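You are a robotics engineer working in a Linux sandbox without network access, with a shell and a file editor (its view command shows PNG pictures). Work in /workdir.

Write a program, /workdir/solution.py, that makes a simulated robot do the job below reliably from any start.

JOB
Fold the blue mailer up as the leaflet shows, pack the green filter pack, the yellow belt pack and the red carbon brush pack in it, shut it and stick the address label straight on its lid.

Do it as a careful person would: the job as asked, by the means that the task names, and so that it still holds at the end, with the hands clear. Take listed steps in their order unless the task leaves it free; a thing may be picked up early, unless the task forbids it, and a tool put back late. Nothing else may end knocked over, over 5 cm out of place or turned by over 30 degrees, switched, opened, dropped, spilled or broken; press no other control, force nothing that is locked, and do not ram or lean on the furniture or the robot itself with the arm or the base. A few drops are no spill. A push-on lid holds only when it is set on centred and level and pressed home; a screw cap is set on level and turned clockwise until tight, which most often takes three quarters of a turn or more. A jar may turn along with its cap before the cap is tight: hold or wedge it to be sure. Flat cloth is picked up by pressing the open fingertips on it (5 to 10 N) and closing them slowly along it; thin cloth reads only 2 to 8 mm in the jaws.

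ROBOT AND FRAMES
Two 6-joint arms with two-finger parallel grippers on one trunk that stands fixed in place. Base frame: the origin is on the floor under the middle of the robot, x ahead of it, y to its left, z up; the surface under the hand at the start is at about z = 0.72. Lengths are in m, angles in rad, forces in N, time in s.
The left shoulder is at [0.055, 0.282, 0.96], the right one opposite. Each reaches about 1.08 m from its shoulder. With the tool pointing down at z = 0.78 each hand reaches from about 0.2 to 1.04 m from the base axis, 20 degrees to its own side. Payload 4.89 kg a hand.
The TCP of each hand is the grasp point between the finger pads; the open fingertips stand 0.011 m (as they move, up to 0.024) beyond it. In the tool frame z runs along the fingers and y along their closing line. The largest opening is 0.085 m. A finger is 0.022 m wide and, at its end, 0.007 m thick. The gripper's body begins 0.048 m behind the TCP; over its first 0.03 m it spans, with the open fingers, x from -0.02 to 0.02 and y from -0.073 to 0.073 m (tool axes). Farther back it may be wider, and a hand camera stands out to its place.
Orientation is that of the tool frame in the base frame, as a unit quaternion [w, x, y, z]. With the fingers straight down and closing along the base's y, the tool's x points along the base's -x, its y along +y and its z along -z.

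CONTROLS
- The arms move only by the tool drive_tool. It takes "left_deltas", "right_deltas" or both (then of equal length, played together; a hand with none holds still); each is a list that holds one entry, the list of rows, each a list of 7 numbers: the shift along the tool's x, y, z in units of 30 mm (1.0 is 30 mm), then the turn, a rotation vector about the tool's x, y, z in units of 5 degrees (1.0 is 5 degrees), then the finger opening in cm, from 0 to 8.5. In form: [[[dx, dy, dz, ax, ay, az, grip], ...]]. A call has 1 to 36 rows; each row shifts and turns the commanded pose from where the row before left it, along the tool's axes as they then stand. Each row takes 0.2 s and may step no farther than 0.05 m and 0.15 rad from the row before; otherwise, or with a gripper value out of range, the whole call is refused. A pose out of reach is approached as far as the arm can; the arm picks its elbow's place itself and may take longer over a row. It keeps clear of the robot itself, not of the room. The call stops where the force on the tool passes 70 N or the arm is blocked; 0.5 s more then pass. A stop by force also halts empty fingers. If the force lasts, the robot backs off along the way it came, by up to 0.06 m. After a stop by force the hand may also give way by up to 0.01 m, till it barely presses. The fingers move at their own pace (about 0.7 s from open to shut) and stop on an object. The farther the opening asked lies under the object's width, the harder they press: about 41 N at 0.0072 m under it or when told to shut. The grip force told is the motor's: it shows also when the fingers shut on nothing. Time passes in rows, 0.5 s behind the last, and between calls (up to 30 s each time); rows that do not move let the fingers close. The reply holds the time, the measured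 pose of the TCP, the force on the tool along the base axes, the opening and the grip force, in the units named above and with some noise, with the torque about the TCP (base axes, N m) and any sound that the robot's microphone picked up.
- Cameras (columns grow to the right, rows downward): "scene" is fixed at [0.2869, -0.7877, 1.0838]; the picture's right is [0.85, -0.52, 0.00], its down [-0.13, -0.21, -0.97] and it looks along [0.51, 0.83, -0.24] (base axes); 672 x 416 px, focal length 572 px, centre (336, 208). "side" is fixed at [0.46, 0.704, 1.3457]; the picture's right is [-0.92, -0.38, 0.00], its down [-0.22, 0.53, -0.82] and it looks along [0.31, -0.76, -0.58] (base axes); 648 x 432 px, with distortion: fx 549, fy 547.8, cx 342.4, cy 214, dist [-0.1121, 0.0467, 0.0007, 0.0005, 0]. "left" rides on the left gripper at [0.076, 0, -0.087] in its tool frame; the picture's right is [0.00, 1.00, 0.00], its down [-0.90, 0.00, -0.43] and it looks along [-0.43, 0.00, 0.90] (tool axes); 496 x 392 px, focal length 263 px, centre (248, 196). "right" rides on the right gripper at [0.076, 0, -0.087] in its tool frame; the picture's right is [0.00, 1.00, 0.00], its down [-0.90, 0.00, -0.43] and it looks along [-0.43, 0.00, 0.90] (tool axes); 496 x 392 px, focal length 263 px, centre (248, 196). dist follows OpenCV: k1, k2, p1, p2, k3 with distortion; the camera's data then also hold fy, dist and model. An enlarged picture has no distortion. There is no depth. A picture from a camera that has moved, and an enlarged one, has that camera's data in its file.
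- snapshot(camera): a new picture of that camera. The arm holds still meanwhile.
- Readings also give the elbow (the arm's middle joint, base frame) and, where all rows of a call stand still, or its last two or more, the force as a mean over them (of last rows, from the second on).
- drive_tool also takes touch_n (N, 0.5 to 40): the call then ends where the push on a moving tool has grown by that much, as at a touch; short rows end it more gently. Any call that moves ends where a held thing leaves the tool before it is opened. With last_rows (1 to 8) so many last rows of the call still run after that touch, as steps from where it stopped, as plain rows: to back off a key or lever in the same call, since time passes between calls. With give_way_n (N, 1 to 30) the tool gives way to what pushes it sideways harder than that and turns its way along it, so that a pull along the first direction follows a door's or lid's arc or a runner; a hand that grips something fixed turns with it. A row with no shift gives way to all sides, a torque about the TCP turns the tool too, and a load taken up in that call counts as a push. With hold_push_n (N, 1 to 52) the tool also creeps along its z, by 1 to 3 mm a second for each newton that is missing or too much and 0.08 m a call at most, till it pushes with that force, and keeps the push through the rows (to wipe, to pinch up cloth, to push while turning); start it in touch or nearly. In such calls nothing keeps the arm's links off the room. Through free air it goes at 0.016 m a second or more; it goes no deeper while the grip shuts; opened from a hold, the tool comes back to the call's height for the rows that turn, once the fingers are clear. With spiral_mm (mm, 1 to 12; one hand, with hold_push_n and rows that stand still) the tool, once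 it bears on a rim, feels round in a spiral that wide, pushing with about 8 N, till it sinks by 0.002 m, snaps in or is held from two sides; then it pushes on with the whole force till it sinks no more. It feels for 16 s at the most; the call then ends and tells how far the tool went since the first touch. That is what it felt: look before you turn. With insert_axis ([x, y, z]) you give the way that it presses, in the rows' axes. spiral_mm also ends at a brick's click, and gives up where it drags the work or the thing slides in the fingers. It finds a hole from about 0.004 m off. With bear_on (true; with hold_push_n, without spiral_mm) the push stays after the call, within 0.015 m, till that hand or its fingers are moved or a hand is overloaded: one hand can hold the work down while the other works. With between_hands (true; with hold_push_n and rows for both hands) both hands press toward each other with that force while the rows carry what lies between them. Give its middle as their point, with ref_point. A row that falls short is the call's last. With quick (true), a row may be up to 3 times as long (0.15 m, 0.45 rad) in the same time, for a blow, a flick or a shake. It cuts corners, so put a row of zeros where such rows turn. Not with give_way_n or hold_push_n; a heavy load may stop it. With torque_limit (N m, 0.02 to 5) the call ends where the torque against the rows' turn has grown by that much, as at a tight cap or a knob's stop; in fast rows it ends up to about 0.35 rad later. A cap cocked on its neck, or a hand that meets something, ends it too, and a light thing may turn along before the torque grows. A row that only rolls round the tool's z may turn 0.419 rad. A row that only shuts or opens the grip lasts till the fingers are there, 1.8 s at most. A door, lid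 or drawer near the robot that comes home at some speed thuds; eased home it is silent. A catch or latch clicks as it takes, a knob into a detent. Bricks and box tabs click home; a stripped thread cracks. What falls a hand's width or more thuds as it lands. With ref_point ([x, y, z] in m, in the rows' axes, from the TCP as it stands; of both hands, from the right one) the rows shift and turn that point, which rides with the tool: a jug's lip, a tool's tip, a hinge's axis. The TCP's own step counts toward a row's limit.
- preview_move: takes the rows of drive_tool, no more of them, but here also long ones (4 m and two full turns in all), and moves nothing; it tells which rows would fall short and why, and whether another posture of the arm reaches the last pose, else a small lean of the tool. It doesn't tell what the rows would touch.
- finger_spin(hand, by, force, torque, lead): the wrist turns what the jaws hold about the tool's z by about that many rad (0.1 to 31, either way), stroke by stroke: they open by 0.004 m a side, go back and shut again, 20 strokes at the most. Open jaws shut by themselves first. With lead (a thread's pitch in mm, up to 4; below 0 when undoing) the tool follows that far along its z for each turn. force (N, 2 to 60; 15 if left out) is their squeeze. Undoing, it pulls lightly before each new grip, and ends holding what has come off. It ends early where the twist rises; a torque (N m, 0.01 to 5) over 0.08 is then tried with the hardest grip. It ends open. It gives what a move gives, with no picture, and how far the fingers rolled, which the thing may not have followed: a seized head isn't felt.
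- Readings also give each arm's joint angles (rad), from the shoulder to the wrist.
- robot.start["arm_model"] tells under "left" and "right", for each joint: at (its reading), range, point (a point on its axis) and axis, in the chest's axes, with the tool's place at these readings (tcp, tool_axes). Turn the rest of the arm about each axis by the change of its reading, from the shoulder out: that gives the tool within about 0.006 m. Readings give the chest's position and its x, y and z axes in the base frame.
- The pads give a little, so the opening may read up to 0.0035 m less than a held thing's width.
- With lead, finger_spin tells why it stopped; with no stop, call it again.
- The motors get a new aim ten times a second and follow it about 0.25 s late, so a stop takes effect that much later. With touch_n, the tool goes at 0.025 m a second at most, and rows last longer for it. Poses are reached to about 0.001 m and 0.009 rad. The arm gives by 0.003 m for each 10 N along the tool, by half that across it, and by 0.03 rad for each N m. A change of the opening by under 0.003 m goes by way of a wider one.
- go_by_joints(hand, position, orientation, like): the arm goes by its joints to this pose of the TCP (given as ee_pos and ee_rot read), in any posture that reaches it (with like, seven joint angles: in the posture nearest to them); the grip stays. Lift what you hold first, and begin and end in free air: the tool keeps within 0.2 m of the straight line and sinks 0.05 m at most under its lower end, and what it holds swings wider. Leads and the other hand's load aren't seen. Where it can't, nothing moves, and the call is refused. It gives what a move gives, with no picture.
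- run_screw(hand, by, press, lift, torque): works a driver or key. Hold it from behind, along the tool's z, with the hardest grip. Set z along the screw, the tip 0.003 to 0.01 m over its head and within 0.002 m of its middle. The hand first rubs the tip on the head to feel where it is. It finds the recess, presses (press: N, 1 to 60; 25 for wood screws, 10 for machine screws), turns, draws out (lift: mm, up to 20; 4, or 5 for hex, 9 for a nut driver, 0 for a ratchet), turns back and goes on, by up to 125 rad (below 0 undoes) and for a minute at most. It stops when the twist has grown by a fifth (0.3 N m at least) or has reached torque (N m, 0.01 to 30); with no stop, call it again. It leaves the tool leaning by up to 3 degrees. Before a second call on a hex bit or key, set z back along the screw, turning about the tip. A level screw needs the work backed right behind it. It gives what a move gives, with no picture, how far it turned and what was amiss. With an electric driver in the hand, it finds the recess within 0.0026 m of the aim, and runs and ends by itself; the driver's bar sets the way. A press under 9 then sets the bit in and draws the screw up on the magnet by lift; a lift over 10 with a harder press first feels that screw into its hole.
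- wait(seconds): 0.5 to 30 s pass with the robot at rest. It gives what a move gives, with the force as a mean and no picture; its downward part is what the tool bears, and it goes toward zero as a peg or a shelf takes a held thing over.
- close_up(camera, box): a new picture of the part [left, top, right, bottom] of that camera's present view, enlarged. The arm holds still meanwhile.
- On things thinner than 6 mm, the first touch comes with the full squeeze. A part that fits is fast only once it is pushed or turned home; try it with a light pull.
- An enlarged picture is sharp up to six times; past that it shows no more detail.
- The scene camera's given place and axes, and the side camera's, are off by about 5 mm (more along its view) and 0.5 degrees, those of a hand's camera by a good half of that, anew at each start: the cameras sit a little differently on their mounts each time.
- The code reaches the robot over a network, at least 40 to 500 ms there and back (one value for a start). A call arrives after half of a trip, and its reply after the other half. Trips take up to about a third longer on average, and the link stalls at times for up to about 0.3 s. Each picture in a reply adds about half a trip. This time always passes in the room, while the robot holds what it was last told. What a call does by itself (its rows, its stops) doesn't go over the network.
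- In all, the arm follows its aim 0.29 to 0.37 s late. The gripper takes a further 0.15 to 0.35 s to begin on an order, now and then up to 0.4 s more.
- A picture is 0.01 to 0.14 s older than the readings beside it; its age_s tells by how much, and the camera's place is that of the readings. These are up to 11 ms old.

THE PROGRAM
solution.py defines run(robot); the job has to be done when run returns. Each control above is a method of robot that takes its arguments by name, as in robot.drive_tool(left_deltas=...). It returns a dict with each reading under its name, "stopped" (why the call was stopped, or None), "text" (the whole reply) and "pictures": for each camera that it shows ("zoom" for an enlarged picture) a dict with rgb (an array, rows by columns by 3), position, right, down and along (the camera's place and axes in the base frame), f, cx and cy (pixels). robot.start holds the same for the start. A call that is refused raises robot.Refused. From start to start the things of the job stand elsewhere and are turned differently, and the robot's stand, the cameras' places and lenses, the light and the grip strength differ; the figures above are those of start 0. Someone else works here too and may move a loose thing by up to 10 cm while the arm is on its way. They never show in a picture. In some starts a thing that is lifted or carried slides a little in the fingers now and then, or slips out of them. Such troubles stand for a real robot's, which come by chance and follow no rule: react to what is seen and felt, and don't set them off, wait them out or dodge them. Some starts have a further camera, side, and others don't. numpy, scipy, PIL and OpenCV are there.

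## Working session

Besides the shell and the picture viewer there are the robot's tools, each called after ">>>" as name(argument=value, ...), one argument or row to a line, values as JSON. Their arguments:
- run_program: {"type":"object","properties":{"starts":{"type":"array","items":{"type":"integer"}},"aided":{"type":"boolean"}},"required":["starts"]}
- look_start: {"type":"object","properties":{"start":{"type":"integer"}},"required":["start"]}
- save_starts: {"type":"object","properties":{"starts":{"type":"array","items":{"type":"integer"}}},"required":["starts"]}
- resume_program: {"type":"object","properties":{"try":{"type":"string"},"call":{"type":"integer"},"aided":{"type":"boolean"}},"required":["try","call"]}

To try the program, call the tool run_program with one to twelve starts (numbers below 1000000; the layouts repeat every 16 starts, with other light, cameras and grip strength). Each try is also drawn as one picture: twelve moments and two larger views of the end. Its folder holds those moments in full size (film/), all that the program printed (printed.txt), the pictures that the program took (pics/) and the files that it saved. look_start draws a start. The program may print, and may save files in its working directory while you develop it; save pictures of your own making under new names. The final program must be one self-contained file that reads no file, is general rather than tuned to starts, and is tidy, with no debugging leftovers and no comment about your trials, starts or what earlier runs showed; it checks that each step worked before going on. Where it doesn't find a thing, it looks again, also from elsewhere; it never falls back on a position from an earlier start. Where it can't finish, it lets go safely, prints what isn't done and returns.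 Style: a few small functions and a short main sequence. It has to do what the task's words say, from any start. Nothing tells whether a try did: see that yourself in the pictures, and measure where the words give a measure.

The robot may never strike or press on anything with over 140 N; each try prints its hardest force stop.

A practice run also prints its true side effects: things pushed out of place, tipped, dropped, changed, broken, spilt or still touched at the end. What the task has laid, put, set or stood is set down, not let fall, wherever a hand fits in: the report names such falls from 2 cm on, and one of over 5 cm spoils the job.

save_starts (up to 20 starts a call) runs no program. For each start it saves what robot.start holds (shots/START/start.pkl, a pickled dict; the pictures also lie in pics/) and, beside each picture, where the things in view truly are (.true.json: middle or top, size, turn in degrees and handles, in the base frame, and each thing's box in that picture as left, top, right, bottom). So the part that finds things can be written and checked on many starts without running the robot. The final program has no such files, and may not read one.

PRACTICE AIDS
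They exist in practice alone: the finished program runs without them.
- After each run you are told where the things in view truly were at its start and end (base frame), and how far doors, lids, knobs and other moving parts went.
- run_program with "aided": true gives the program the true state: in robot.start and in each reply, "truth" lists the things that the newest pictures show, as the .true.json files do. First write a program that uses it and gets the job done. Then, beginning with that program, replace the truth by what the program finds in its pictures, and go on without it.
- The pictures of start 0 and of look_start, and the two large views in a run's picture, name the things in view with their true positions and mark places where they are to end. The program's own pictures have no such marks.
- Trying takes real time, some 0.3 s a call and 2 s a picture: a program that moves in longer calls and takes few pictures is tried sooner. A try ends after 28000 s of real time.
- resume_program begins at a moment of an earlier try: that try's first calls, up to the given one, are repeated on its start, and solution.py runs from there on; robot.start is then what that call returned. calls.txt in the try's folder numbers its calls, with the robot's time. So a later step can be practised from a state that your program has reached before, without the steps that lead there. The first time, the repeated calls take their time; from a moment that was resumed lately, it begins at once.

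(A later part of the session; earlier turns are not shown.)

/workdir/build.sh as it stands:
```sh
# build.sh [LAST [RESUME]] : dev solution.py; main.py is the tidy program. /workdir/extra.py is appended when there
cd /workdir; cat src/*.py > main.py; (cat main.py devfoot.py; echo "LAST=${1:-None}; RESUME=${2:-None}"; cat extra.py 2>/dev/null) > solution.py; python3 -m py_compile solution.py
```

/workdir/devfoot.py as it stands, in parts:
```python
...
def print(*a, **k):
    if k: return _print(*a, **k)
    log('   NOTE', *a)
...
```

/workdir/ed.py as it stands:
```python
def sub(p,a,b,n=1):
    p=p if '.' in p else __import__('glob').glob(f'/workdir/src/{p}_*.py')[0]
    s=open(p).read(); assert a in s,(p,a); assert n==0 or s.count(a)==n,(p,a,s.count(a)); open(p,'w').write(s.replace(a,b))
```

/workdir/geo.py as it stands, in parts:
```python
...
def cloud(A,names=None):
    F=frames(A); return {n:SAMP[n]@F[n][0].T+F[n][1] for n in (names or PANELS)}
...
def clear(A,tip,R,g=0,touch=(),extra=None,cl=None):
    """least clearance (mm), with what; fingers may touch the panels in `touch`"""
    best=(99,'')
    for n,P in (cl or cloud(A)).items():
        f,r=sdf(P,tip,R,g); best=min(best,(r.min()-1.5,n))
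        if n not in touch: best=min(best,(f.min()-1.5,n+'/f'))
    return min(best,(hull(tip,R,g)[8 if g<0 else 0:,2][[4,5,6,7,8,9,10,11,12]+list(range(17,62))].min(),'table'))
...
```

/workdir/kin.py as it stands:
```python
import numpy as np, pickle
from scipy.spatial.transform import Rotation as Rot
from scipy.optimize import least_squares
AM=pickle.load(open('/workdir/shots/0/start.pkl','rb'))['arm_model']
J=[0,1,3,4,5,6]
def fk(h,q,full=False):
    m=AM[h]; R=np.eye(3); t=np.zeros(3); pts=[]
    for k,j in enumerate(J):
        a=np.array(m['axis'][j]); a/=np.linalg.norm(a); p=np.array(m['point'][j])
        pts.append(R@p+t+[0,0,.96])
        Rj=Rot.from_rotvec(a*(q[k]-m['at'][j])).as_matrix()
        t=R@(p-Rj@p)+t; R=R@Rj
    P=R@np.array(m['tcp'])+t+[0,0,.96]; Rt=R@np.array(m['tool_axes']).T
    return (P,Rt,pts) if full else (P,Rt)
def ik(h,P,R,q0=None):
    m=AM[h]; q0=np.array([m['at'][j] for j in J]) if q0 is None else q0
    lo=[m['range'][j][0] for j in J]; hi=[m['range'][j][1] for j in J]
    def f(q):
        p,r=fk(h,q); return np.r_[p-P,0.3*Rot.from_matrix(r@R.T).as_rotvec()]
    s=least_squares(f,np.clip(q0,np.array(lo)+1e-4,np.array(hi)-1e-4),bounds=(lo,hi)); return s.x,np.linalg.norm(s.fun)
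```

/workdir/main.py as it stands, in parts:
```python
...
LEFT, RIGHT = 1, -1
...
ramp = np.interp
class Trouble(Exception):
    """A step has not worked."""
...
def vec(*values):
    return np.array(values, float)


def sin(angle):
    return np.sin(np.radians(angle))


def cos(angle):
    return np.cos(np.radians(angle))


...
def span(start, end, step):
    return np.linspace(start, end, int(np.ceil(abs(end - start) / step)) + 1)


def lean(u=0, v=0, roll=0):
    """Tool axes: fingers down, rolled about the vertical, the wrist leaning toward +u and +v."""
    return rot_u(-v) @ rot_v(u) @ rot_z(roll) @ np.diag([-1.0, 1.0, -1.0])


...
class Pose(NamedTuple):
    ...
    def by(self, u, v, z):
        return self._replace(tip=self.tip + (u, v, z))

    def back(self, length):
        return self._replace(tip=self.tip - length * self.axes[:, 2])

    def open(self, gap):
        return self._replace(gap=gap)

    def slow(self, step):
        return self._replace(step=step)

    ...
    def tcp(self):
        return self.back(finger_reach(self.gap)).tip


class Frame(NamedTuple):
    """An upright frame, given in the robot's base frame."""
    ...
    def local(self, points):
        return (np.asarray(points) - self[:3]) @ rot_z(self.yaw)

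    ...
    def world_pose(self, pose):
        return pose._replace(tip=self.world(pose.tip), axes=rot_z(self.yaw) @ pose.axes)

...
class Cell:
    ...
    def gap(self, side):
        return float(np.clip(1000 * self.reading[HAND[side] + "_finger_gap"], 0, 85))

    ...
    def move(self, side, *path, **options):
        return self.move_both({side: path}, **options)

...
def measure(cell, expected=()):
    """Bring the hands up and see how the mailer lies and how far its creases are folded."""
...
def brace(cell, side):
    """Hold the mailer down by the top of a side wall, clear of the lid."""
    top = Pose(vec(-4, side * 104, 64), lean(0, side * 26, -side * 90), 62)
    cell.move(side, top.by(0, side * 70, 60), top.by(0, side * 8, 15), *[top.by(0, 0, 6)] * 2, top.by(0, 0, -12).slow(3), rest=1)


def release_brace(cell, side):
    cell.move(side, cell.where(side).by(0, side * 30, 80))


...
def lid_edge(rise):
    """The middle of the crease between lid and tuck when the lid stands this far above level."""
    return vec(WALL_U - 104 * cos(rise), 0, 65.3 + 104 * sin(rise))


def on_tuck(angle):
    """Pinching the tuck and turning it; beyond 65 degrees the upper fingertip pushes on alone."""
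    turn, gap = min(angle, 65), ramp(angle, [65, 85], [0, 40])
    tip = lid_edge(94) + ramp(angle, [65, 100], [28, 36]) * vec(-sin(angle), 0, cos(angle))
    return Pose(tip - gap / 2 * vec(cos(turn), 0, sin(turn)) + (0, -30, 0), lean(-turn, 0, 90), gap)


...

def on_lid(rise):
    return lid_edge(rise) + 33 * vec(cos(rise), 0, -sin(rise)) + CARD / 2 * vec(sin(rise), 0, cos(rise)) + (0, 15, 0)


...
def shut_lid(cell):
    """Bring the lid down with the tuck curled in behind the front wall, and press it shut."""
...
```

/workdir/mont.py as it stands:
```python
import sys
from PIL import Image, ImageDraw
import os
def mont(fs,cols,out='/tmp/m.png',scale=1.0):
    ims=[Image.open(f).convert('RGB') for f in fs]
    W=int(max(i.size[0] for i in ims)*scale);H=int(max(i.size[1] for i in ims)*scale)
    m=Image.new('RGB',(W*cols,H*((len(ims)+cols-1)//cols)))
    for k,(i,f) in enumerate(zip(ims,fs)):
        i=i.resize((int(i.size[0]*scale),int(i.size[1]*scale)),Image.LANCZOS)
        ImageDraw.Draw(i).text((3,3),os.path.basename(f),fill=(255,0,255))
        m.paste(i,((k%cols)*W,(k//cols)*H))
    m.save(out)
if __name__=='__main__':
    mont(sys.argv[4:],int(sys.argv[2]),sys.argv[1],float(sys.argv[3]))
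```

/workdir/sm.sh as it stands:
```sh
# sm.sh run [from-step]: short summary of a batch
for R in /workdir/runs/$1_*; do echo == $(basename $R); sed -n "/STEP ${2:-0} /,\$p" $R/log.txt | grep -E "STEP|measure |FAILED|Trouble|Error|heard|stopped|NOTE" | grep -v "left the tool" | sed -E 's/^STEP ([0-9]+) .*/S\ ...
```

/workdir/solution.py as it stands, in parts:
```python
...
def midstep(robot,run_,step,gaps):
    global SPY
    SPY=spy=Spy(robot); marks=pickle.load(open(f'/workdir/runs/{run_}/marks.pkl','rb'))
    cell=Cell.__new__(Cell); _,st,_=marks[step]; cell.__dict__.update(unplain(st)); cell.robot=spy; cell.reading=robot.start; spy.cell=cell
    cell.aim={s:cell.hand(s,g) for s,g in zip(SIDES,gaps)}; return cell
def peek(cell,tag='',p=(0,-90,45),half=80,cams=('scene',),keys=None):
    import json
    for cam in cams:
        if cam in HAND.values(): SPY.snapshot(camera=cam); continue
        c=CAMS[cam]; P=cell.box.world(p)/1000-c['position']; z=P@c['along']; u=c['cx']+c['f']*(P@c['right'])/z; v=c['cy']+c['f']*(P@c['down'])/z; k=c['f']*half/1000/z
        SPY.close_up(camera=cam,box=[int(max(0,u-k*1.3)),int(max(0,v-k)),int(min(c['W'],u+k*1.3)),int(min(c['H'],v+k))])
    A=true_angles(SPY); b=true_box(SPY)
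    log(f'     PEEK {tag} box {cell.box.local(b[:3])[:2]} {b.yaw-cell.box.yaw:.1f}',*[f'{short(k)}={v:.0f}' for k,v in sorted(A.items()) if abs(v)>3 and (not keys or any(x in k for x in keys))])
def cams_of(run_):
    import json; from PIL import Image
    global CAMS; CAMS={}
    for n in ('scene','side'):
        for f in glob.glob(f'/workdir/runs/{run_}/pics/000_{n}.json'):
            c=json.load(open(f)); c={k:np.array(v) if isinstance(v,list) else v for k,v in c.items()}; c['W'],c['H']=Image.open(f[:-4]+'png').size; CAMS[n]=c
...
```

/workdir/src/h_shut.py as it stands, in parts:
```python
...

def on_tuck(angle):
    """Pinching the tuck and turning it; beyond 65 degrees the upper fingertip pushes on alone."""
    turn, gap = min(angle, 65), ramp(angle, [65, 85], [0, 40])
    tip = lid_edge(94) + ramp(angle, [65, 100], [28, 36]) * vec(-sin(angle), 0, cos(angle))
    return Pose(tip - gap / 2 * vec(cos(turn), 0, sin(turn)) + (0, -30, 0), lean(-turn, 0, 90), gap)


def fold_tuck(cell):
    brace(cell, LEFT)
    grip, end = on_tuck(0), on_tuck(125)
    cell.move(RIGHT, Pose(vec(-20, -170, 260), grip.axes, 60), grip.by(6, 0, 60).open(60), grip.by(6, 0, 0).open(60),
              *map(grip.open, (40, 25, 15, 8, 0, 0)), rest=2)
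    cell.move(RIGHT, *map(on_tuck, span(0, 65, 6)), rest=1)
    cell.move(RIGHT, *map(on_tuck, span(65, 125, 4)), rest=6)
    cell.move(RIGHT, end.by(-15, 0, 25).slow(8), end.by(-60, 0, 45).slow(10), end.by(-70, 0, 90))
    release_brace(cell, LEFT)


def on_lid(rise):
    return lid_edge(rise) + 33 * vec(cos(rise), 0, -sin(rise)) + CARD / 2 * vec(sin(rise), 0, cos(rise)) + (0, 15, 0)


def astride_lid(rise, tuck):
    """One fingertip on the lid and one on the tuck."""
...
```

View /tmp/m.png

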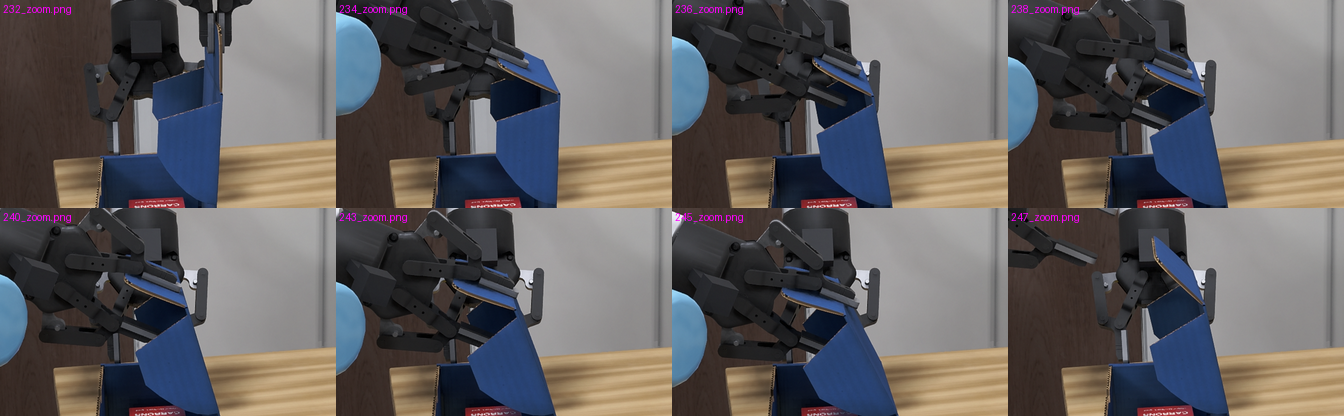

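```bash
cd /workdir && cat > /tmp/e5.py <<'E'
s=open('src/h_shut.py').read()
a,b=s.index('def on_tuck('),s.index('def on_lid(')
s=s[:a]+'''def on_tuck(turn):
    """Pinching the tuck, turned forward from upright; toward the end the lid leans back."""
    edge = lid_edge(ramp(turn, [60, 105], [93, 107]))
    return Pose(edge + 28 * vec(-sin(turn), 0, cos(turn)) + (0, -30, 0), lean(-turn, 0, 90))


def fold_tuck(cell):
    start = max(cell.angles.get("tuck", 0), 0)
    brace(cell, LEFT)
    grip, end = on_tuck(start), on_tuck(62).open(35)
    cell.move(RIGHT, grip.back(60).by(-70, -140, 0).open(60), grip.back(60).open(60),
              *map(grip.open, (60, 40, 25, 15, 8, 0, 0)), rest=2)
    if not 0.8 < cell.gap(RIGHT) < 6:
        raise Trouble("the tuck is not in the fingers")
    cell.move(RIGHT, *map(on_tuck, span(start, 105, 6)), rest=8)
    cell.move(RIGHT, *map(on_tuck, span(105, 62, 7)), *[end] * 4, end.back(55).slow(15), end.back(55).by(-20, -40, 50))
    release_brace(cell, LEFT)


'''+s[b:]
open('src/h_shut.py','w').write(s)
E
python3 /tmp/e5.py; ./build.sh; cat > t_tuck.py <<'E'
import geo
exec(open('main.py').read())
for turn in (0,30,60,75,90,100,105,110):
    r=ramp(turn,[60,105],[93,107]); A=dict(front=90,back=89,lid=91-r,tuck=turn+r-90,Lwing=90,Rwing=90,Lfe=90,Rfe=90,Lbe=90,Rbe=90,Lout=90,Ltop=90,Lin=90,Rout=90,Rtop=90,Rin=90)
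    p=on_tuck(turn); print(turn,geo.clear(A,p.tip,p.axes,3,touch=('tuck',)),geo.clear(A,p.tip,p.axes,35,touch=('tuck',)))
E
python3 t_tuck.py; python3 dry.py | cut -c1-200 | sed 's/goal.*t=/t=/'
```

```text
0 (np.float64(9.009717049022242), 'tuck') (np.float64(14.88653646930129), 'tuck')
30 (np.float64(9.565146976652457), 'tuck') (np.float64(15.040570820738512), 'tuck')
60 (np.float64(9.969146228283709), 'tuck') (np.float64(15.451683445953734), 'tuck')
75 (np.float64(10.07803813828204), 'tuck') (np.float64(15.721200380833942), 'tuck')
90 (np.float64(10.113463530698738), 'tuck') (np.float64(15.99028295097784), 'tuck')
100 (np.float64(10.094860169873414), 'tuck') (np.float64(14.548653749357499), 'lid/f')
105 (np.float64(10.073008223583766), 'tuck') (np.float64(10.688476638764685), 'lid/f')
110 (np.float64(7.589074557069502), 'front') (np.float64(7.589074557069502), 'front')
0 t=488 raked [] 
1 t=490 raked [] 
2 t=508 raked ['red'] 
3 t=502 raked ['yellow'] 
4 t=499 raked ['red'] 
5 t=505 raked ['red'] 
6 t=492 raked [] 
7 t=490 raked [] 
8 t=499 raked ['yellow'] 
9 t=502 raked ['red'] 
10 t=491 raked [] 
11 t=501 raked [] 12r-j3:32
12 t=497 raked [] 12r-j3:74
13 t=491 raked [] 
14 t=495 raked [] 
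15 t=508 raked ['red', 'yellow'] 3l-j2:3
```

```bash
cd /workdir && cat > t_tuck.py <<'E'
import kin
exec(open('main.py').read())
np.set_printoptions(precision=2,suppress=True)
import sys
for box in (Frame(647,-1,720,-5),Frame(692,68,720,0),Frame(618,-115,720,38),Frame(590,-80,720,40)):
  for h,sg in (('right',1),('left',-1)):
    q=None; o=[]
    for turn in span(0,105,7.5):
        p=on_tuck(turn); p=Pose(p.tip*(1,sg,1),lean(-turn,0,90*sg)); p=box.world_pose(p); q,e=kin.ik(h,p.tcp()/1000,p.axes,q)
        if turn in (60,90,105): o.append(f'{turn:.0f}:{q} e{e*1000:.0f}')
    print(box.yaw,h,*o)
E
python3 t_tuck.py; python3 dry.py 11 12 | cut -c1-100
```

```text
-5 right 60:[ 0.57  0.7   1.86  3.51  2.12 -1.21] e0 90:[ 0.59  1.11  1.63  4.32  2.25 -1.57] e0 105:[ 0.57  1.31  1.4   4.6   2.2  -1.77] e0
-5 left 60:[ 0.51  0.69  1.91  3.61  1.93 -1.35] e0 90:[ 0.53  1.09  1.71  4.37  2.01 -1.57] e0 105:[ 0.51  1.29  1.48  4.62  1.98 -1.69] e0
0 right 60:[ 0.6   0.81  1.63  3.4   2.08 -1.24] e0 90:[ 0.62  1.19  1.39  4.15  2.19 -1.57] e0 105:[ 0.6   1.4   1.12  4.41  2.15 -1.75] e0
0 left 60:[ 0.39  0.69  1.91  3.61  1.9  -1.37] e0 90:[ 0.4   1.09  1.71  4.37  1.97 -1.57] e0 105:[ 0.39  1.29  1.48  4.62  1.95 -1.68] e0
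38 right 60:[ 0.06  0.57  2.19  3.72  1.06 -1.9 ] e0 90:[ 0.03  1.04  1.99  4.6   0.94 -1.57] e0 105:[ 0.07  1.19  1.78  4.76  0.99 -1.44] e27
38 left 60:[ 0.84  0.81  1.37  2.3   2.61 -0.13] e0 90:[ 0.85  1.34  0.98  3.9   2.97 -1.57] e37 105:[ 0.84  1.78  0.03  4.55  2.87 -2.73] e19
40 right 60:[ 0.14  0.56  2.22  3.75  1.09 -1.87] e0 90:[ 0.11  1.03  2.02  4.63  0.98 -1.57] e0 105:[ 0.14  1.17  1.81  4.76  1.03 -1.46] e32
40 left 60:[ 0.84  0.73  1.52  2.31  2.62 -0.07] e0 90:[ 0.84  1.26  1.19  4.02  2.97 -1.57] e46 105:[ 0.84  1.76  0.03  4.76  2.88 -2.96] e16
11 goal [ 609. -117.   40.] shift [-35.  20.] turn 27 clear [51. 19. 22. 22.] t=501 raked [] 12r-j3:
12 goal [ 556. -208.   40.] shift [-47. -20.] turn 6 clear [16. 47. 26. 30.] t=497 raked [] 12r-j3:7
```

```bash
cd /workdir && python3 - <<'E'
from ed import sub
sub('h','ramp(turn, [60, 105], [93, 107])','ramp(turn, [55, 86], [93, 122])')
sub('h','on_tuck(62).open(35)','on_tuck(58).open(35)')
sub('h','span(start, 105, 6)','span(start, 86, 3.5)')
sub('h','span(105, 62, 7)','span(86, 58, 4)')
E
./build.sh; cat > t_tuck.py <<'E'
import geo,kin
exec(open('main.py').read())
np.set_printoptions(precision=2,suppress=True)
for turn in (60,70,80,86):
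    r=ramp(turn,[55,86],[93,122]); A=dict(front=90,back=89,lid=91-r,tuck=turn+r-90,Lwing=90,Rwing=90,Lfe=90,Rfe=90,Lbe=90,Rbe=90,Lout=90,Ltop=90,Lin=90,Rout=90,Rtop=90,Rin=90)
    p=on_tuck(turn); print(turn,geo.clear(A,p.tip,p.axes,3,ignore=()) if 0 else geo.clear(A,p.tip,p.axes,3,cl={k:v for k,v in geo.cloud(A).items() if k!='tuck'}))
for box in (Frame(647,-1,720,-5),Frame(618,-115,720,38),Frame(556,-208,720,40)):
    q=None
    for turn in span(0,86,7.5): p=box.world_pose(on_tuck(turn)); q,e=kin.ik('right',p.tcp()/1000,p.axes,q)
    print(q,e)
E
python3 t_tuck.py
cat > exp.py <<'E'
def run(robot):
    R='059_start14'; cell=midstep(robot,R,12,(85,85)); cams_of(R)
    P=lambda t:peek(cell,t,cams=('scene',),p=(30,0,120),half=110,keys=('lid','tuck','wing','back'))
    mv=cell.move
    def move(side,*a,**k):
        r=mv(side,*a,**k)
        if side==RIGHT: P('')
        return r
    cell.move=move
    fold_tuck(cell); measure(cell,{'tuck':68,'lid':0}); shut_lid(cell); measure(cell,{'lid':90})
E
cat exp.py >> solution.py
```

```text
60 (np.float64(27.484774185371663), 'lid/f')
70 (np.float64(27.571540611625164), 'lid/f')
80 (np.float64(24.190120699145897), 'lid/f')
86 (np.float64(20.489205452263104), 'lid/f')
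[ 0.55  1.11  1.6   4.19  2.21 -1.52] 1.07543664433924e-12
[ 0.08  1.03  1.93  4.45  0.99 -1.62] 3.4706158610640594e-09
[-0.17  1.01  2.17  4.64  0.7  -1.65] 8.681012801698204e-09
```

>>> resume_program(
  try="059_start14",
  call=187,
  aided=true,
)

```text
start 14: the program crashed; ended at 556 s after 11 calls; force stops 0; side effects: none; picture: runs/063_start14/film.png
truly, at the start (base frame, m): blue mailer middle [0.732, 0.098, 0.721], turned -74.0 degrees; green filter pack middle [0.871, 0.426, 0.729], turned 87.0 degrees; blue mailer inside top [0.736, 0.099, 0.723], turned -74.0 degrees; yellow belt pack middle [0.669, 0.439, 0.728], turned -99.0 degrees; red carbon brush pack middle [0.819, 0.322, 0.729], turned 169.0 degrees; address label middle [0.771, -0.206, 0.795], turned -113.0 degrees; blue mailer right front ear middle [0.683, -0.038, 0.721], turned to -0.0 degrees (shut 90.0, open 0.0); blue mailer front wall middle [0.65, 0.076, 0.721], turned to 0.0 degrees (shut 90.0, open 0.0); blue mailer right outer wall middle [0.767, -0.027, 0.721], turned to -0.0 degrees (shut 90.0, open 0.0); blue mailer right wall top middle [0.776, -0.06, 0.721], turned to 0.0 degrees (shut 90.0, open 0.0); blue mailer right inner wall middle [0.786, -0.093, 0.721], turned to 0.0 degrees (shut 90.0, open 0.0); blue mailer left inner wall middle [0.678, 0.29, 0.721], turned to 0.0 degrees (shut 90.0, open 0.0); label feeder middle [0.815, -0.225, 0.757], turned -113.0 degrees; blue mailer left wall top middle [0.688, 0.257, 0.721], turned to 0.0 degrees (shut 90.0, open 0.0); blue mailer left front ear middle [0.62, 0.19, 0.721], turned to -0.0 degrees (shut 90.0, open 0.0); blue mailer left outer wall middle [0.697, 0.224, 0.721], turned to -0.0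 degrees (shut 90.0, open 0.0)
truly, at the end (base frame, m): blue mailer middle [0.664, 0.159, 0.721], turned -94.0 degrees; green filter pack middle [0.669, 0.162, 0.732], turned -4.0 degrees; blue mailer inside top [0.668, 0.158, 0.723], turned -94.0 degrees; yellow belt pack middle [0.663, 0.099, 0.731], turned 175.0 degrees; red carbon brush pack middle [0.671, 0.221, 0.732], turned 177.0 degrees; address label middle [0.771, -0.206, 0.795], turned -113.0 degrees; blue mailer left lid wing middle [0.705, 0.243, 0.837], turned to 91.1 degrees (shut 90.0, open 0.0); blue mailer right lid wing middle [0.694, 0.071, 0.837], turned to 94.5 degrees (shut 90.0, open 0.0); blue mailer tuck flap middle [0.701, 0.156, 0.905], turned to 54.7 degrees (shut 90.0, open 0.0); blue mailer right wall top middle [0.658, 0.064, 0.785], turned to 88.8 degrees (shut 90.0, open 0.0); blue mailer left wall top middle [0.67, 0.254, 0.785], turned to 90.0 degrees (shut 90.0, open 0.0); blue mailer right outer wall middle [0.658, 0.06, 0.753], turned to 89.6 degrees (shut 90.0, open 0.0); blue mailer right inner wall middle [0.658, 0.067, 0.754], turned to 90.6 degrees (shut 90.0, open 0.0); blue mailer left outer wall middle [0.67, 0.257, 0.753], turned to 89.6 degrees (shut 90.0, open 0.0); blue mailer left inner wall middle [0.67, 0.25, 0.754], turned to 89.3 degrees (shut 90.0, open 0.0); blue mailer right back ear middle [0.689, 0.062, 0.753], turned to 89.5 degrees (shut 90.0, open 0.0)
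truly, parts that move: blue mailer right front ear turns from 90 (shut) to 0 (open) degrees: -0 at the start, -0 to -0 on the way, -0 at the end; blue mailer front wall turns from 90 (shut) to 0 (open) degrees: 0 at the start, 0 to 91.2 on the way, 91.2 at the end; blue mailer right outer wall turns from 90 (shut) to 0 (open) degrees: -0 at the start, -0 to 89.6 on the way, 89.6 at the end; blue mailer right wall top turns from 90 (shut) to 0 (open) degrees: 0 at the start, 0 to 89 on the way, 88.8 at the end; blue mailer right inner wall turns from 90 (shut) to 0 (open) degrees: 0 at the start, 0 to 90.6 on the way, 90.6 at the end; blue mailer left inner wall turns from 90 (shut) to 0 (open) degrees: 0 at the start, 0 to 89.3 on the way, 89.3 at the end; blue mailer left wall top turns from 90 (shut) to 0 (open) degrees: 0 at the start, 0 to 90.2 on the way, 90 at the end; blue mailer left front ear turns from 90 (shut) to 0 (open) degrees: -0 at the start, -0 to 89.7 on the way, 89.5 at the end
Traceback (most recent call last):
  File "solution.py", line 1332, in run
    fold_tuck(cell); measure(cell,{'tuck':68,'lid':0}); shut_lid(cell); measure(cell,{'lid':90})
                     ~~~~~~~^^^^^^^^^^^^^^^^^^^^^^^^^^
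  File "solution.py", line 1290, in measure
    try: _measure(cell,expected)
         ~~~~~~~~^^^^^^^^^^^^^^^
  File "solution.py", line 606, in measure
    before, views = cell.box, look_round(cell, which, cell.box)
                              ~~~~~~~~~~^^^^^^^^^^^^^^^^^^^^^^^
  File "solution.py", line 539, in look_round
    return cell.look_from({side: lookout(side, which) for side in SIDES}, frame)
           ~~~~~~~~~~~~~~^^^^^^^^^^^^^^^^^^^^^^^^^^^^^^^^^^^^^^^^^^^^^^^^^^^^^^^
  File "solution.py", line 526, in look_from
    return self.views(*poses)
           ~~~~~~~~~~^^^^^^^^
  File "solution.py", line 520, in views
    return [View((pictures or self.robot.snapshot(camera=HAND[side])["pictures"])[HAND[side]], side, self.mounts[side], hands)
                              ~~~~~~~~~~~~~~~~~~~^^^^^^^^^^^^^^^^^^^
  File "solution.py", line 1227, in call
    pickle.dump(dict(picture=out['pictures'][k['camera']], reading={a: b for a, b in c.reading.items() if a not in ('pictures', 'truth', 'arm_model')}, truth=out.get('truth'), state=state(c), tag=tag, camera=k['camera']), open(f'snap_{s.n:03d}.pkl', 'wb'))
                                                                                                                                                                                      ~~~~~^^^
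  File "solution.py", line 1241, in state
    def state(c): return pickle.loads(pickle.dumps({k: plain(v) for k, v in c.__dict__.items() if k not in ('robot', 'reading')}))
                                      ~~~~~~~~~~~~^^^^^^^^^^^^^^^^^^^^^^^^^^^^^^^^^^^^^^^^^^^^^^^^^^^^^^^^^^^^^^^^^^^^^^^^^^^^^^^
AttributeError: Can't get local object 'run.<locals>.move'
```

```bash
cd /workdir && cut -c1-170 runs/063*/log.txt | sed 's/ [a-z_<>]*:[0-9]* L[^R]*R/ R/'; python3 mont.py /tmp/m.png 4 0.5 runs/063*/pics/*_zoom.png
```

```text
#1 t=527 fold_tuck>brace:1005 L[ -2.9 105.9  62.4] F[-3.7  0.9 24.2] g64.1
#2 t=534 R[ 58.7 -29.3 197.2] F[-2.2  0.   0.1] g2.6
     PEEK  box [0.3 0.3] 0.1 B=91 LBE=90 LWg=91 L=-4 RWg=94
#4 t=541 run>fold_tuck:1048 R[ 79.  -24.9 165.1] F[-1.3 -0.4  2.9] g3.3 the right forearm leant on something, up to 33 N stopped in row 29 (left hand): the held thing lef
#5 t=543 run>fold_tuck:1048 R[ 80.6 -25.6 163.9] F[ 2.2  6.2 19.5] g3.3 the right forearm leant on something, up to 17 N
     PEEK  box [16.2  2.2] 3.9 B=83 LBE=91 LWg=91 L=-9 RWg=94 T=105
#7 t=549 run>fold_tuck:1049 R[-24.3 -69.6 260.5] F[ 0.7 -0.   0. ] g34.7 the right forearm leant on something, up to 9 N
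     PEEK  box [16.3  1.2] 3.1 B=87 LBE=90 LWg=91 T=55
#9 t=551 fold_tuck>release_brace:1009 L[ -0.3 139.  140.9] F[ 0.4  0.  -0.3] g61.7
#10 t=555 R[ -40.4 -184.2  255.1] F[-0.2  0.2 -0.4] g85.0
```

```bash
cd /workdir; cat > /tmp/e5.py <<'E'
s=open('src/h_shut.py').read()
a,b=s.index('def on_tuck('),s.index('def on_lid(')
s=s[:a]+'''def on_tuck(angle):
    """Pinching the tuck and turning it while the lid tips back; from 65 degrees one fingertip pushes on."""
    turn, gap = min(angle, 65), ramp(angle, [65, 85], [0, 40])
    edge = lid_edge(ramp(angle, [30, 65], [93, 115]))
    tip = edge + ramp(angle, [65, 90], [28, 36]) * vec(-sin(angle), 0, cos(angle))
    return Pose(tip - gap / 2 * vec(cos(turn), 0, sin(turn)) + (0, -30, 0), lean(-turn, 0, 90), gap)


def fold_tuck(cell):
    start = np.clip(cell.angles.get("tuck", 0), 0, 55)
    brace(cell, LEFT)
    grip, end = on_tuck(start), on_tuck(104)
    cell.move(RIGHT, grip.back(60).by(-70, -140, 0).open(60), grip.back(60).open(60),
              *map(grip.open, (60, 40, 25, 15, 8, 0, 0)), rest=2)
    if not 0.8 < cell.gap(RIGHT) < 6:
        raise Trouble("the tuck is not in the fingers")
    cell.move(RIGHT, *map(on_tuck, span(start, 65, 4)), rest=1)
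    cell.move(RIGHT, *map(on_tuck, span(65, 104, 3.5)), rest=6)
    cell.move(RIGHT, end.by(-15, 0, 28).slow(8), end.by(-45, 0, 50).slow(10), end.by(-100, 0, 75), end.by(-110, 0, 120))
    release_brace(cell, LEFT)


'''+s[b:]
open('src/h_shut.py','w').write(s)
from ed import sub
sub('devfoot.py',"if k not in ('robot', 'reading')}))","if k not in ('robot', 'reading', 'move')}))")
sub('sm.sh','heard|stopped|NOTE','heard|stopped|NOTE|leant|reach')
sub('sm.sh','| grep -v "left the tool" |','| grep -vE "place_pack.*as much as|^#[^;]*[0-9] stopped in row [0-9]+ \\(\\w+ hand\\): the held thing left the tool;[^;]*$" |')
E
python3 /tmp/e5.py; ./build.sh; cat exp.py >> solution.py; grep -l leant runs/05*/log.txt
```

```text
(no output)
```

>>> resume_program(
  try="059_start14",
  call=187,
  aided=true,
)

```text
start 14: the program ran to its end; ended at 605 s after 33 calls; force stops 0; side effects: none; picture: runs/064_start14/film.png
truly, at the start (base frame, m): blue mailer middle [0.732, 0.098, 0.721], turned -74.0 degrees; green filter pack middle [0.871, 0.426, 0.729], turned 87.0 degrees; blue mailer inside top [0.736, 0.099, 0.723], turned -74.0 degrees; yellow belt pack middle [0.669, 0.439, 0.728], turned -99.0 degrees; red carbon brush pack middle [0.819, 0.322, 0.729], turned 169.0 degrees; address label middle [0.771, -0.206, 0.795], turned -113.0 degrees; blue mailer right front ear middle [0.683, -0.038, 0.721], turned to -0.0 degrees (shut 90.0, open 0.0); blue mailer front wall middle [0.65, 0.076, 0.721], turned to 0.0 degrees (shut 90.0, open 0.0); blue mailer right outer wall middle [0.767, -0.027, 0.721], turned to -0.0 degrees (shut 90.0, open 0.0); blue mailer right wall top middle [0.776, -0.06, 0.721], turned to 0.0 degrees (shut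 90.0, open 0.0); blue mailer right inner wall middle [0.786, -0.093, 0.721], turned to 0.0 degrees (shut 90.0, open 0.0); blue mailer left inner wall middle [0.678, 0.29, 0.721], turned to 0.0 degrees (shut 90.0, open 0.0); label feeder middle [0.815, -0.225, 0.757], turned -113.0 degrees; blue mailer left wall top middle [0.688, 0.257, 0.721], turned to 0.0 degrees (shut 90.0, open 0.0); blue mailer left front ear middle [0.62, 0.19, 0.721], turned to -0.0 degrees (shut 90.0, open 0.0); blue mailer left outer wall middle [0.697, 0.224, 0.721], turned to -0.0 degrees (shut 90.0, open 0.0)
truly, at the end (base frame, m): blue mailer middle [0.618, 0.087, 0.721], turned -97.0 degrees; green filter pack middle [0.625, 0.091, 0.732], turned -7.0 degrees; blue mailer inside top [0.622, 0.087, 0.723], turned -97.0 degrees; yellow belt pack middle [0.615, 0.027, 0.731], turned 172.0 degrees; red carbon brush pack middle [0.63, 0.151, 0.732], turned 173.0 degrees; address label middle [0.771, -0.206, 0.795], turned -113.0 degrees; blue mailer left lid wing middle [0.628, 0.173, 0.807], turned to 91.0 degrees (shut 90.0, open 0.0); blue mailer right lid wing middle [0.608, 0.003, 0.807], turned to 94.4 degrees (shut 90.0, open 0.0); blue mailer tuck flap middle [0.598, 0.09, 0.889], turned to -39.6 degrees (shut 90.0, open 0.0); blue mailer left wall top middle [0.629, 0.182, 0.785], turned to 90.1 degrees (shut 90.0, open 0.0); blue mailer right wall top middle [0.606, -0.007, 0.785], turned to 88.7 degrees (shut 90.0, open 0.0); blue mailer left front ear middle [0.599, 0.185, 0.752], turned to 89.5 degrees (shut 90.0, open 0.0); blue mailer left outer wall middle [0.629, 0.185, 0.753], turned to 89.6 degrees (shut 90.0, open 0.0); blue mailer right outer wall middle [0.606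, -0.011, 0.753], turned to 89.6 degrees (shut 90.0, open 0.0); blue mailer left inner wall middle [0.629, 0.178, 0.754], turned to 89.3 degrees (shut 90.0, open 0.0); blue mailer lid middle [0.635, 0.085, 0.823], turned to 42.0 degrees (shut 90.0, open 0.0)
truly, parts that move: blue mailer right front ear turns from 90 (shut) to 0 (open) degrees: -0 at the start, -0 to -0 on the way, -0 at the end; blue mailer front wall turns from 90 (shut) to 0 (open) degrees: 0 at the start, 0 to 90.1 on the way, 90.1 at the end; blue mailer right outer wall turns from 90 (shut) to 0 (open) degrees: -0 at the start, -0 to 89.6 on the way, 89.6 at the end; blue mailer right wall top turns from 90 (shut) to 0 (open) degrees: 0 at the start, 0 to 89 on the way, 88.7 at the end; blue mailer right inner wall turns from 90 (shut) to 0 (open) degrees: 0 at the start, 0 to 90.7 on the way, 90.7 at the end; blue mailer left inner wall turns from 90 (shut) to 0 (open) degrees: 0 at the start, 0 to 89.3 on the way, 89.3 at the end; blue mailer left wall top turns from 90 (shut) to 0 (open) degrees: 0 at the start, 0 to 90.2 on the way, 90.1 at the end; blue mailer left front ear turns from 90 (shut) to 0 (open) degrees: -0 at the start, -0 to 89.5 on the way, 89.5 at the end
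```

```bash
cd /workdir && cut -c1-170 runs/064*/log.txt | sed 's/ [a-z_<>]*:[0-9]* L[^R]*R/ R/'; python3 mont.py /tmp/m.png 5 0.4 runs/064*/pics/*_zoom.png
```

```text
#1 t=527 fold_tuck>brace:1005 L[ -3.1 105.4  62.4] F[-3.7  0.9 24.4] g63.7
#2 t=534 R[ 58.3 -29.5 197.3] F[-0.7 -1.6  0.5] g3.0
     PEEK  box [0.3 0.3] 0.1 B=91 LBE=90 LWg=91 L=-4 RWg=94
#4 t=539 R[ 70.7 -30.4 174.4] F[-2.2 -1.7  3.6] g3.0
     PEEK  box [1.3 0.4] 0.6 B=84 LBE=89 LWg=91 L=-13 RWg=94 T=84
#6 t=545 R[ 51.5 -30.8 149. ] F[ 0.4 -2.3 30.4] g44.0
     PEEK  box [1.3 0.4] 0.6 B=84 LBE=89 LWg=91 L=6 RWg=94 T=77
#8 t=549 R[-57.  -28.5 251.9] F[-0.2 -0.3 -1.3] g40.4
     PEEK  box [1.3 0.4] 0.6 B=86 LBE=89 LWg=91 T=44
#10 t=551 fold_tuck>release_brace:1009 L[ -5.2 116.6  77. ] F[-0.1  0.5  0.3] g61.2 stopped in row 2 (left hand): the held thing left the tool; the commanded pose is now 
#11 t=552 fold_tuck>release_brace:1009 L[ -4.6 131.5 133.4] F[-0.  -1.5 -0.1] g61.2
#12 t=557 R[ -40.5 -183.7  254.5] F[ 0.2  0.4 -0.5] g85.0
   measure 0.89 moved [1.7 0.5] 0.6 z 719.5 ERR [-0.4 -0.1] -0.0 F=106/90 B=90/-99 T=56/44 L=-8/-99 | 
#15 t=565 shut_lid>brace:1005 L[ -2.7 105.8  62.8] F[-2.4 -0.7 26. ] g64.1
#16 t=572 R[-11.7  15.6 141. ] F[ 9.4 -0.7  7. ] g77.3
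     PEEK  box [-1.4 -0.2] -0.7 B=91 LBE=90 LWg=91 L=21 RWg=94 T=53
#18 t=578 R[-25.5  15.7  95.1] F[10.3  3.1  7.7] g62.8
     PEEK  box [-2.4 -0.3] -1.0 B=91 LBE=90 LWg=91 L=46 RWg=94 T=87
#20 t=583 R[-43.6  15.6  90.2] F[-7.6 -6.5 18. ] g81.3
     PEEK  box [-2.4 -0.3] -0.7 B=84 LBE=89 LWg=91 L=68 RWg=94 T=36
#22 t=585 run>shut_lid:1082 R[-35.6   3.2 111.1] F[0.5 1.  3.6] g45.3 stopped in row 5 (left hand): the held thing left the tool; the commanded pose is now the measured o
#23 t=590 run>shut_lid:1082 R[-31.8   0.9  71.8] F[-6.3 -4.4 25.2] g2.8
     PEEK  box [ 19.4 -15. ] 0.0 B=91 LBE=90 LWg=91 L=89 T=-90
#25 t=594 run>shut_lid:1083 R[-32.4 -60.  166.7] F[-0.2 -0.6 -0.7] g2.8
     PEEK  box [-22.3 -75.9] 0.0 B=91 LBE=90 LWg=91 L=31 RWg=94 T=-35
#27 t=596 shut_lid>release_brace:1009 L[ -3.7 136.3 134.7] F[-0.1 -0.5 -0.5] g61.6
#28 t=599 R[ -38.6 -186.2  253.2] F[0.5 0.4 0.5] g84.8
#31 t=604 R[ -40.7 -184.2  255.2] F[-0.2 -0.3  0.1] g84.8
   NOTE matches [np.float64(0.75), np.float64(0.73)]
   measure 0.73 moved [-23.8 -75.7] -0.8 z 719.5 ERR [ 0.5 -0.2] 0.1 F=107/90 B=88/-99 T=57/-40 L=33/42 | 
```

View /tmp/m.png

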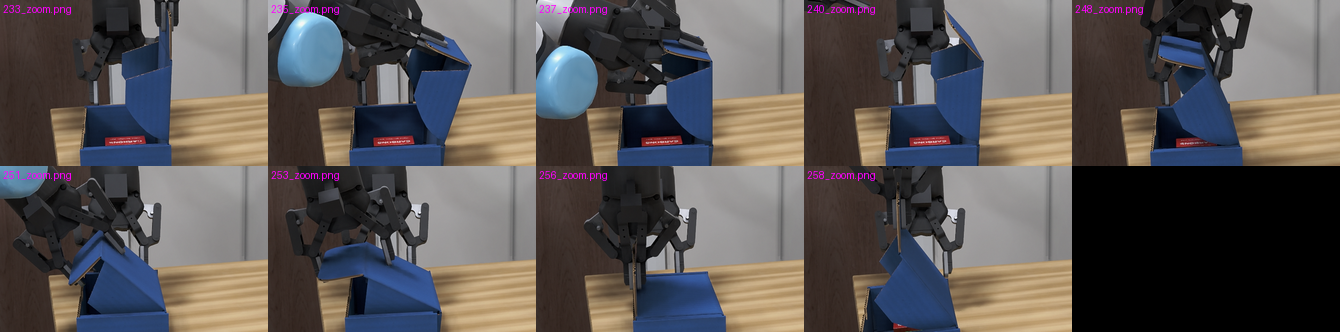

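```bash
cd /workdir; cat > t_tuck.py <<'E'
import kin
exec(open('main.py').read())
np.set_printoptions(precision=0,suppress=True,linewidth=200)
box=Frame(649,159,720,-7)
for turn,rise in ((65,94),(78,114),(86,122)):
    p=Pose(lid_edge(rise)+28*vec(-sin(turn),0,cos(turn))+(0,-30,0),lean(-turn,0,90)); q=None
    for t in span(0,turn,10): w=box.world_pose(p._replace(axes=lean(-t,0,90))); q,e=kin.ik('right',w.tcp()/1000,w.axes,q)
    print(turn,[box.local(x*1000) for x in kin.fk('right',q,True)[2]])
p=box.world_pose(Pose(vec(-4,104,64),lean(0,26,-90),62)); q,e=kin.ik('left',p.tcp()/1000,p.axes); print('brace',[box.local(x*1000) for x in kin.fk('left',q,True)[2]])
E
python3 t_tuck.py; python3 mont.py /tmp/m.png 3 0.66 runs/063*/pics/*_zoom.png; ls runs/063*/film
```

```text
65 [array([-514., -646.,  240.]), array([-623., -562.,  240.]), array([-310., -373.,  493.]), array([-142., -156.,  214.]), array([-243.,  -78.,  214.]), array([-115.,  -30.,  251.])]
78 [array([-514., -646.,  240.]), array([-622., -560.,  240.]), array([-278., -340.,  417.]), array([-112., -135.,  127.]), array([-212.,  -55.,  127.]), array([-94., -30., 201.])]
86 [array([-514., -646.,  240.]), array([-621., -559.,  240.]), array([-262., -326.,  361.]), array([ -93., -119.,   75.]), array([-191.,  -39.,   75.]), array([-85., -30., 167.])]
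brace [array([-616.,  187.,  240.]), array([-579.,   54.,  240.]), array([-392.,  242.,  597.]), array([-134.,  314.,  311.]), array([-100.,  192.,  311.]), array([ -4., 174., 208.])]
00_520s.png
01_520s.png
02_520s.png
03_549s.png
04_549s.png
05_549s.png
06_549s.png
07_549s.png
08_549s.png
09_556s.png
10_556s.png
11_556s.png
```

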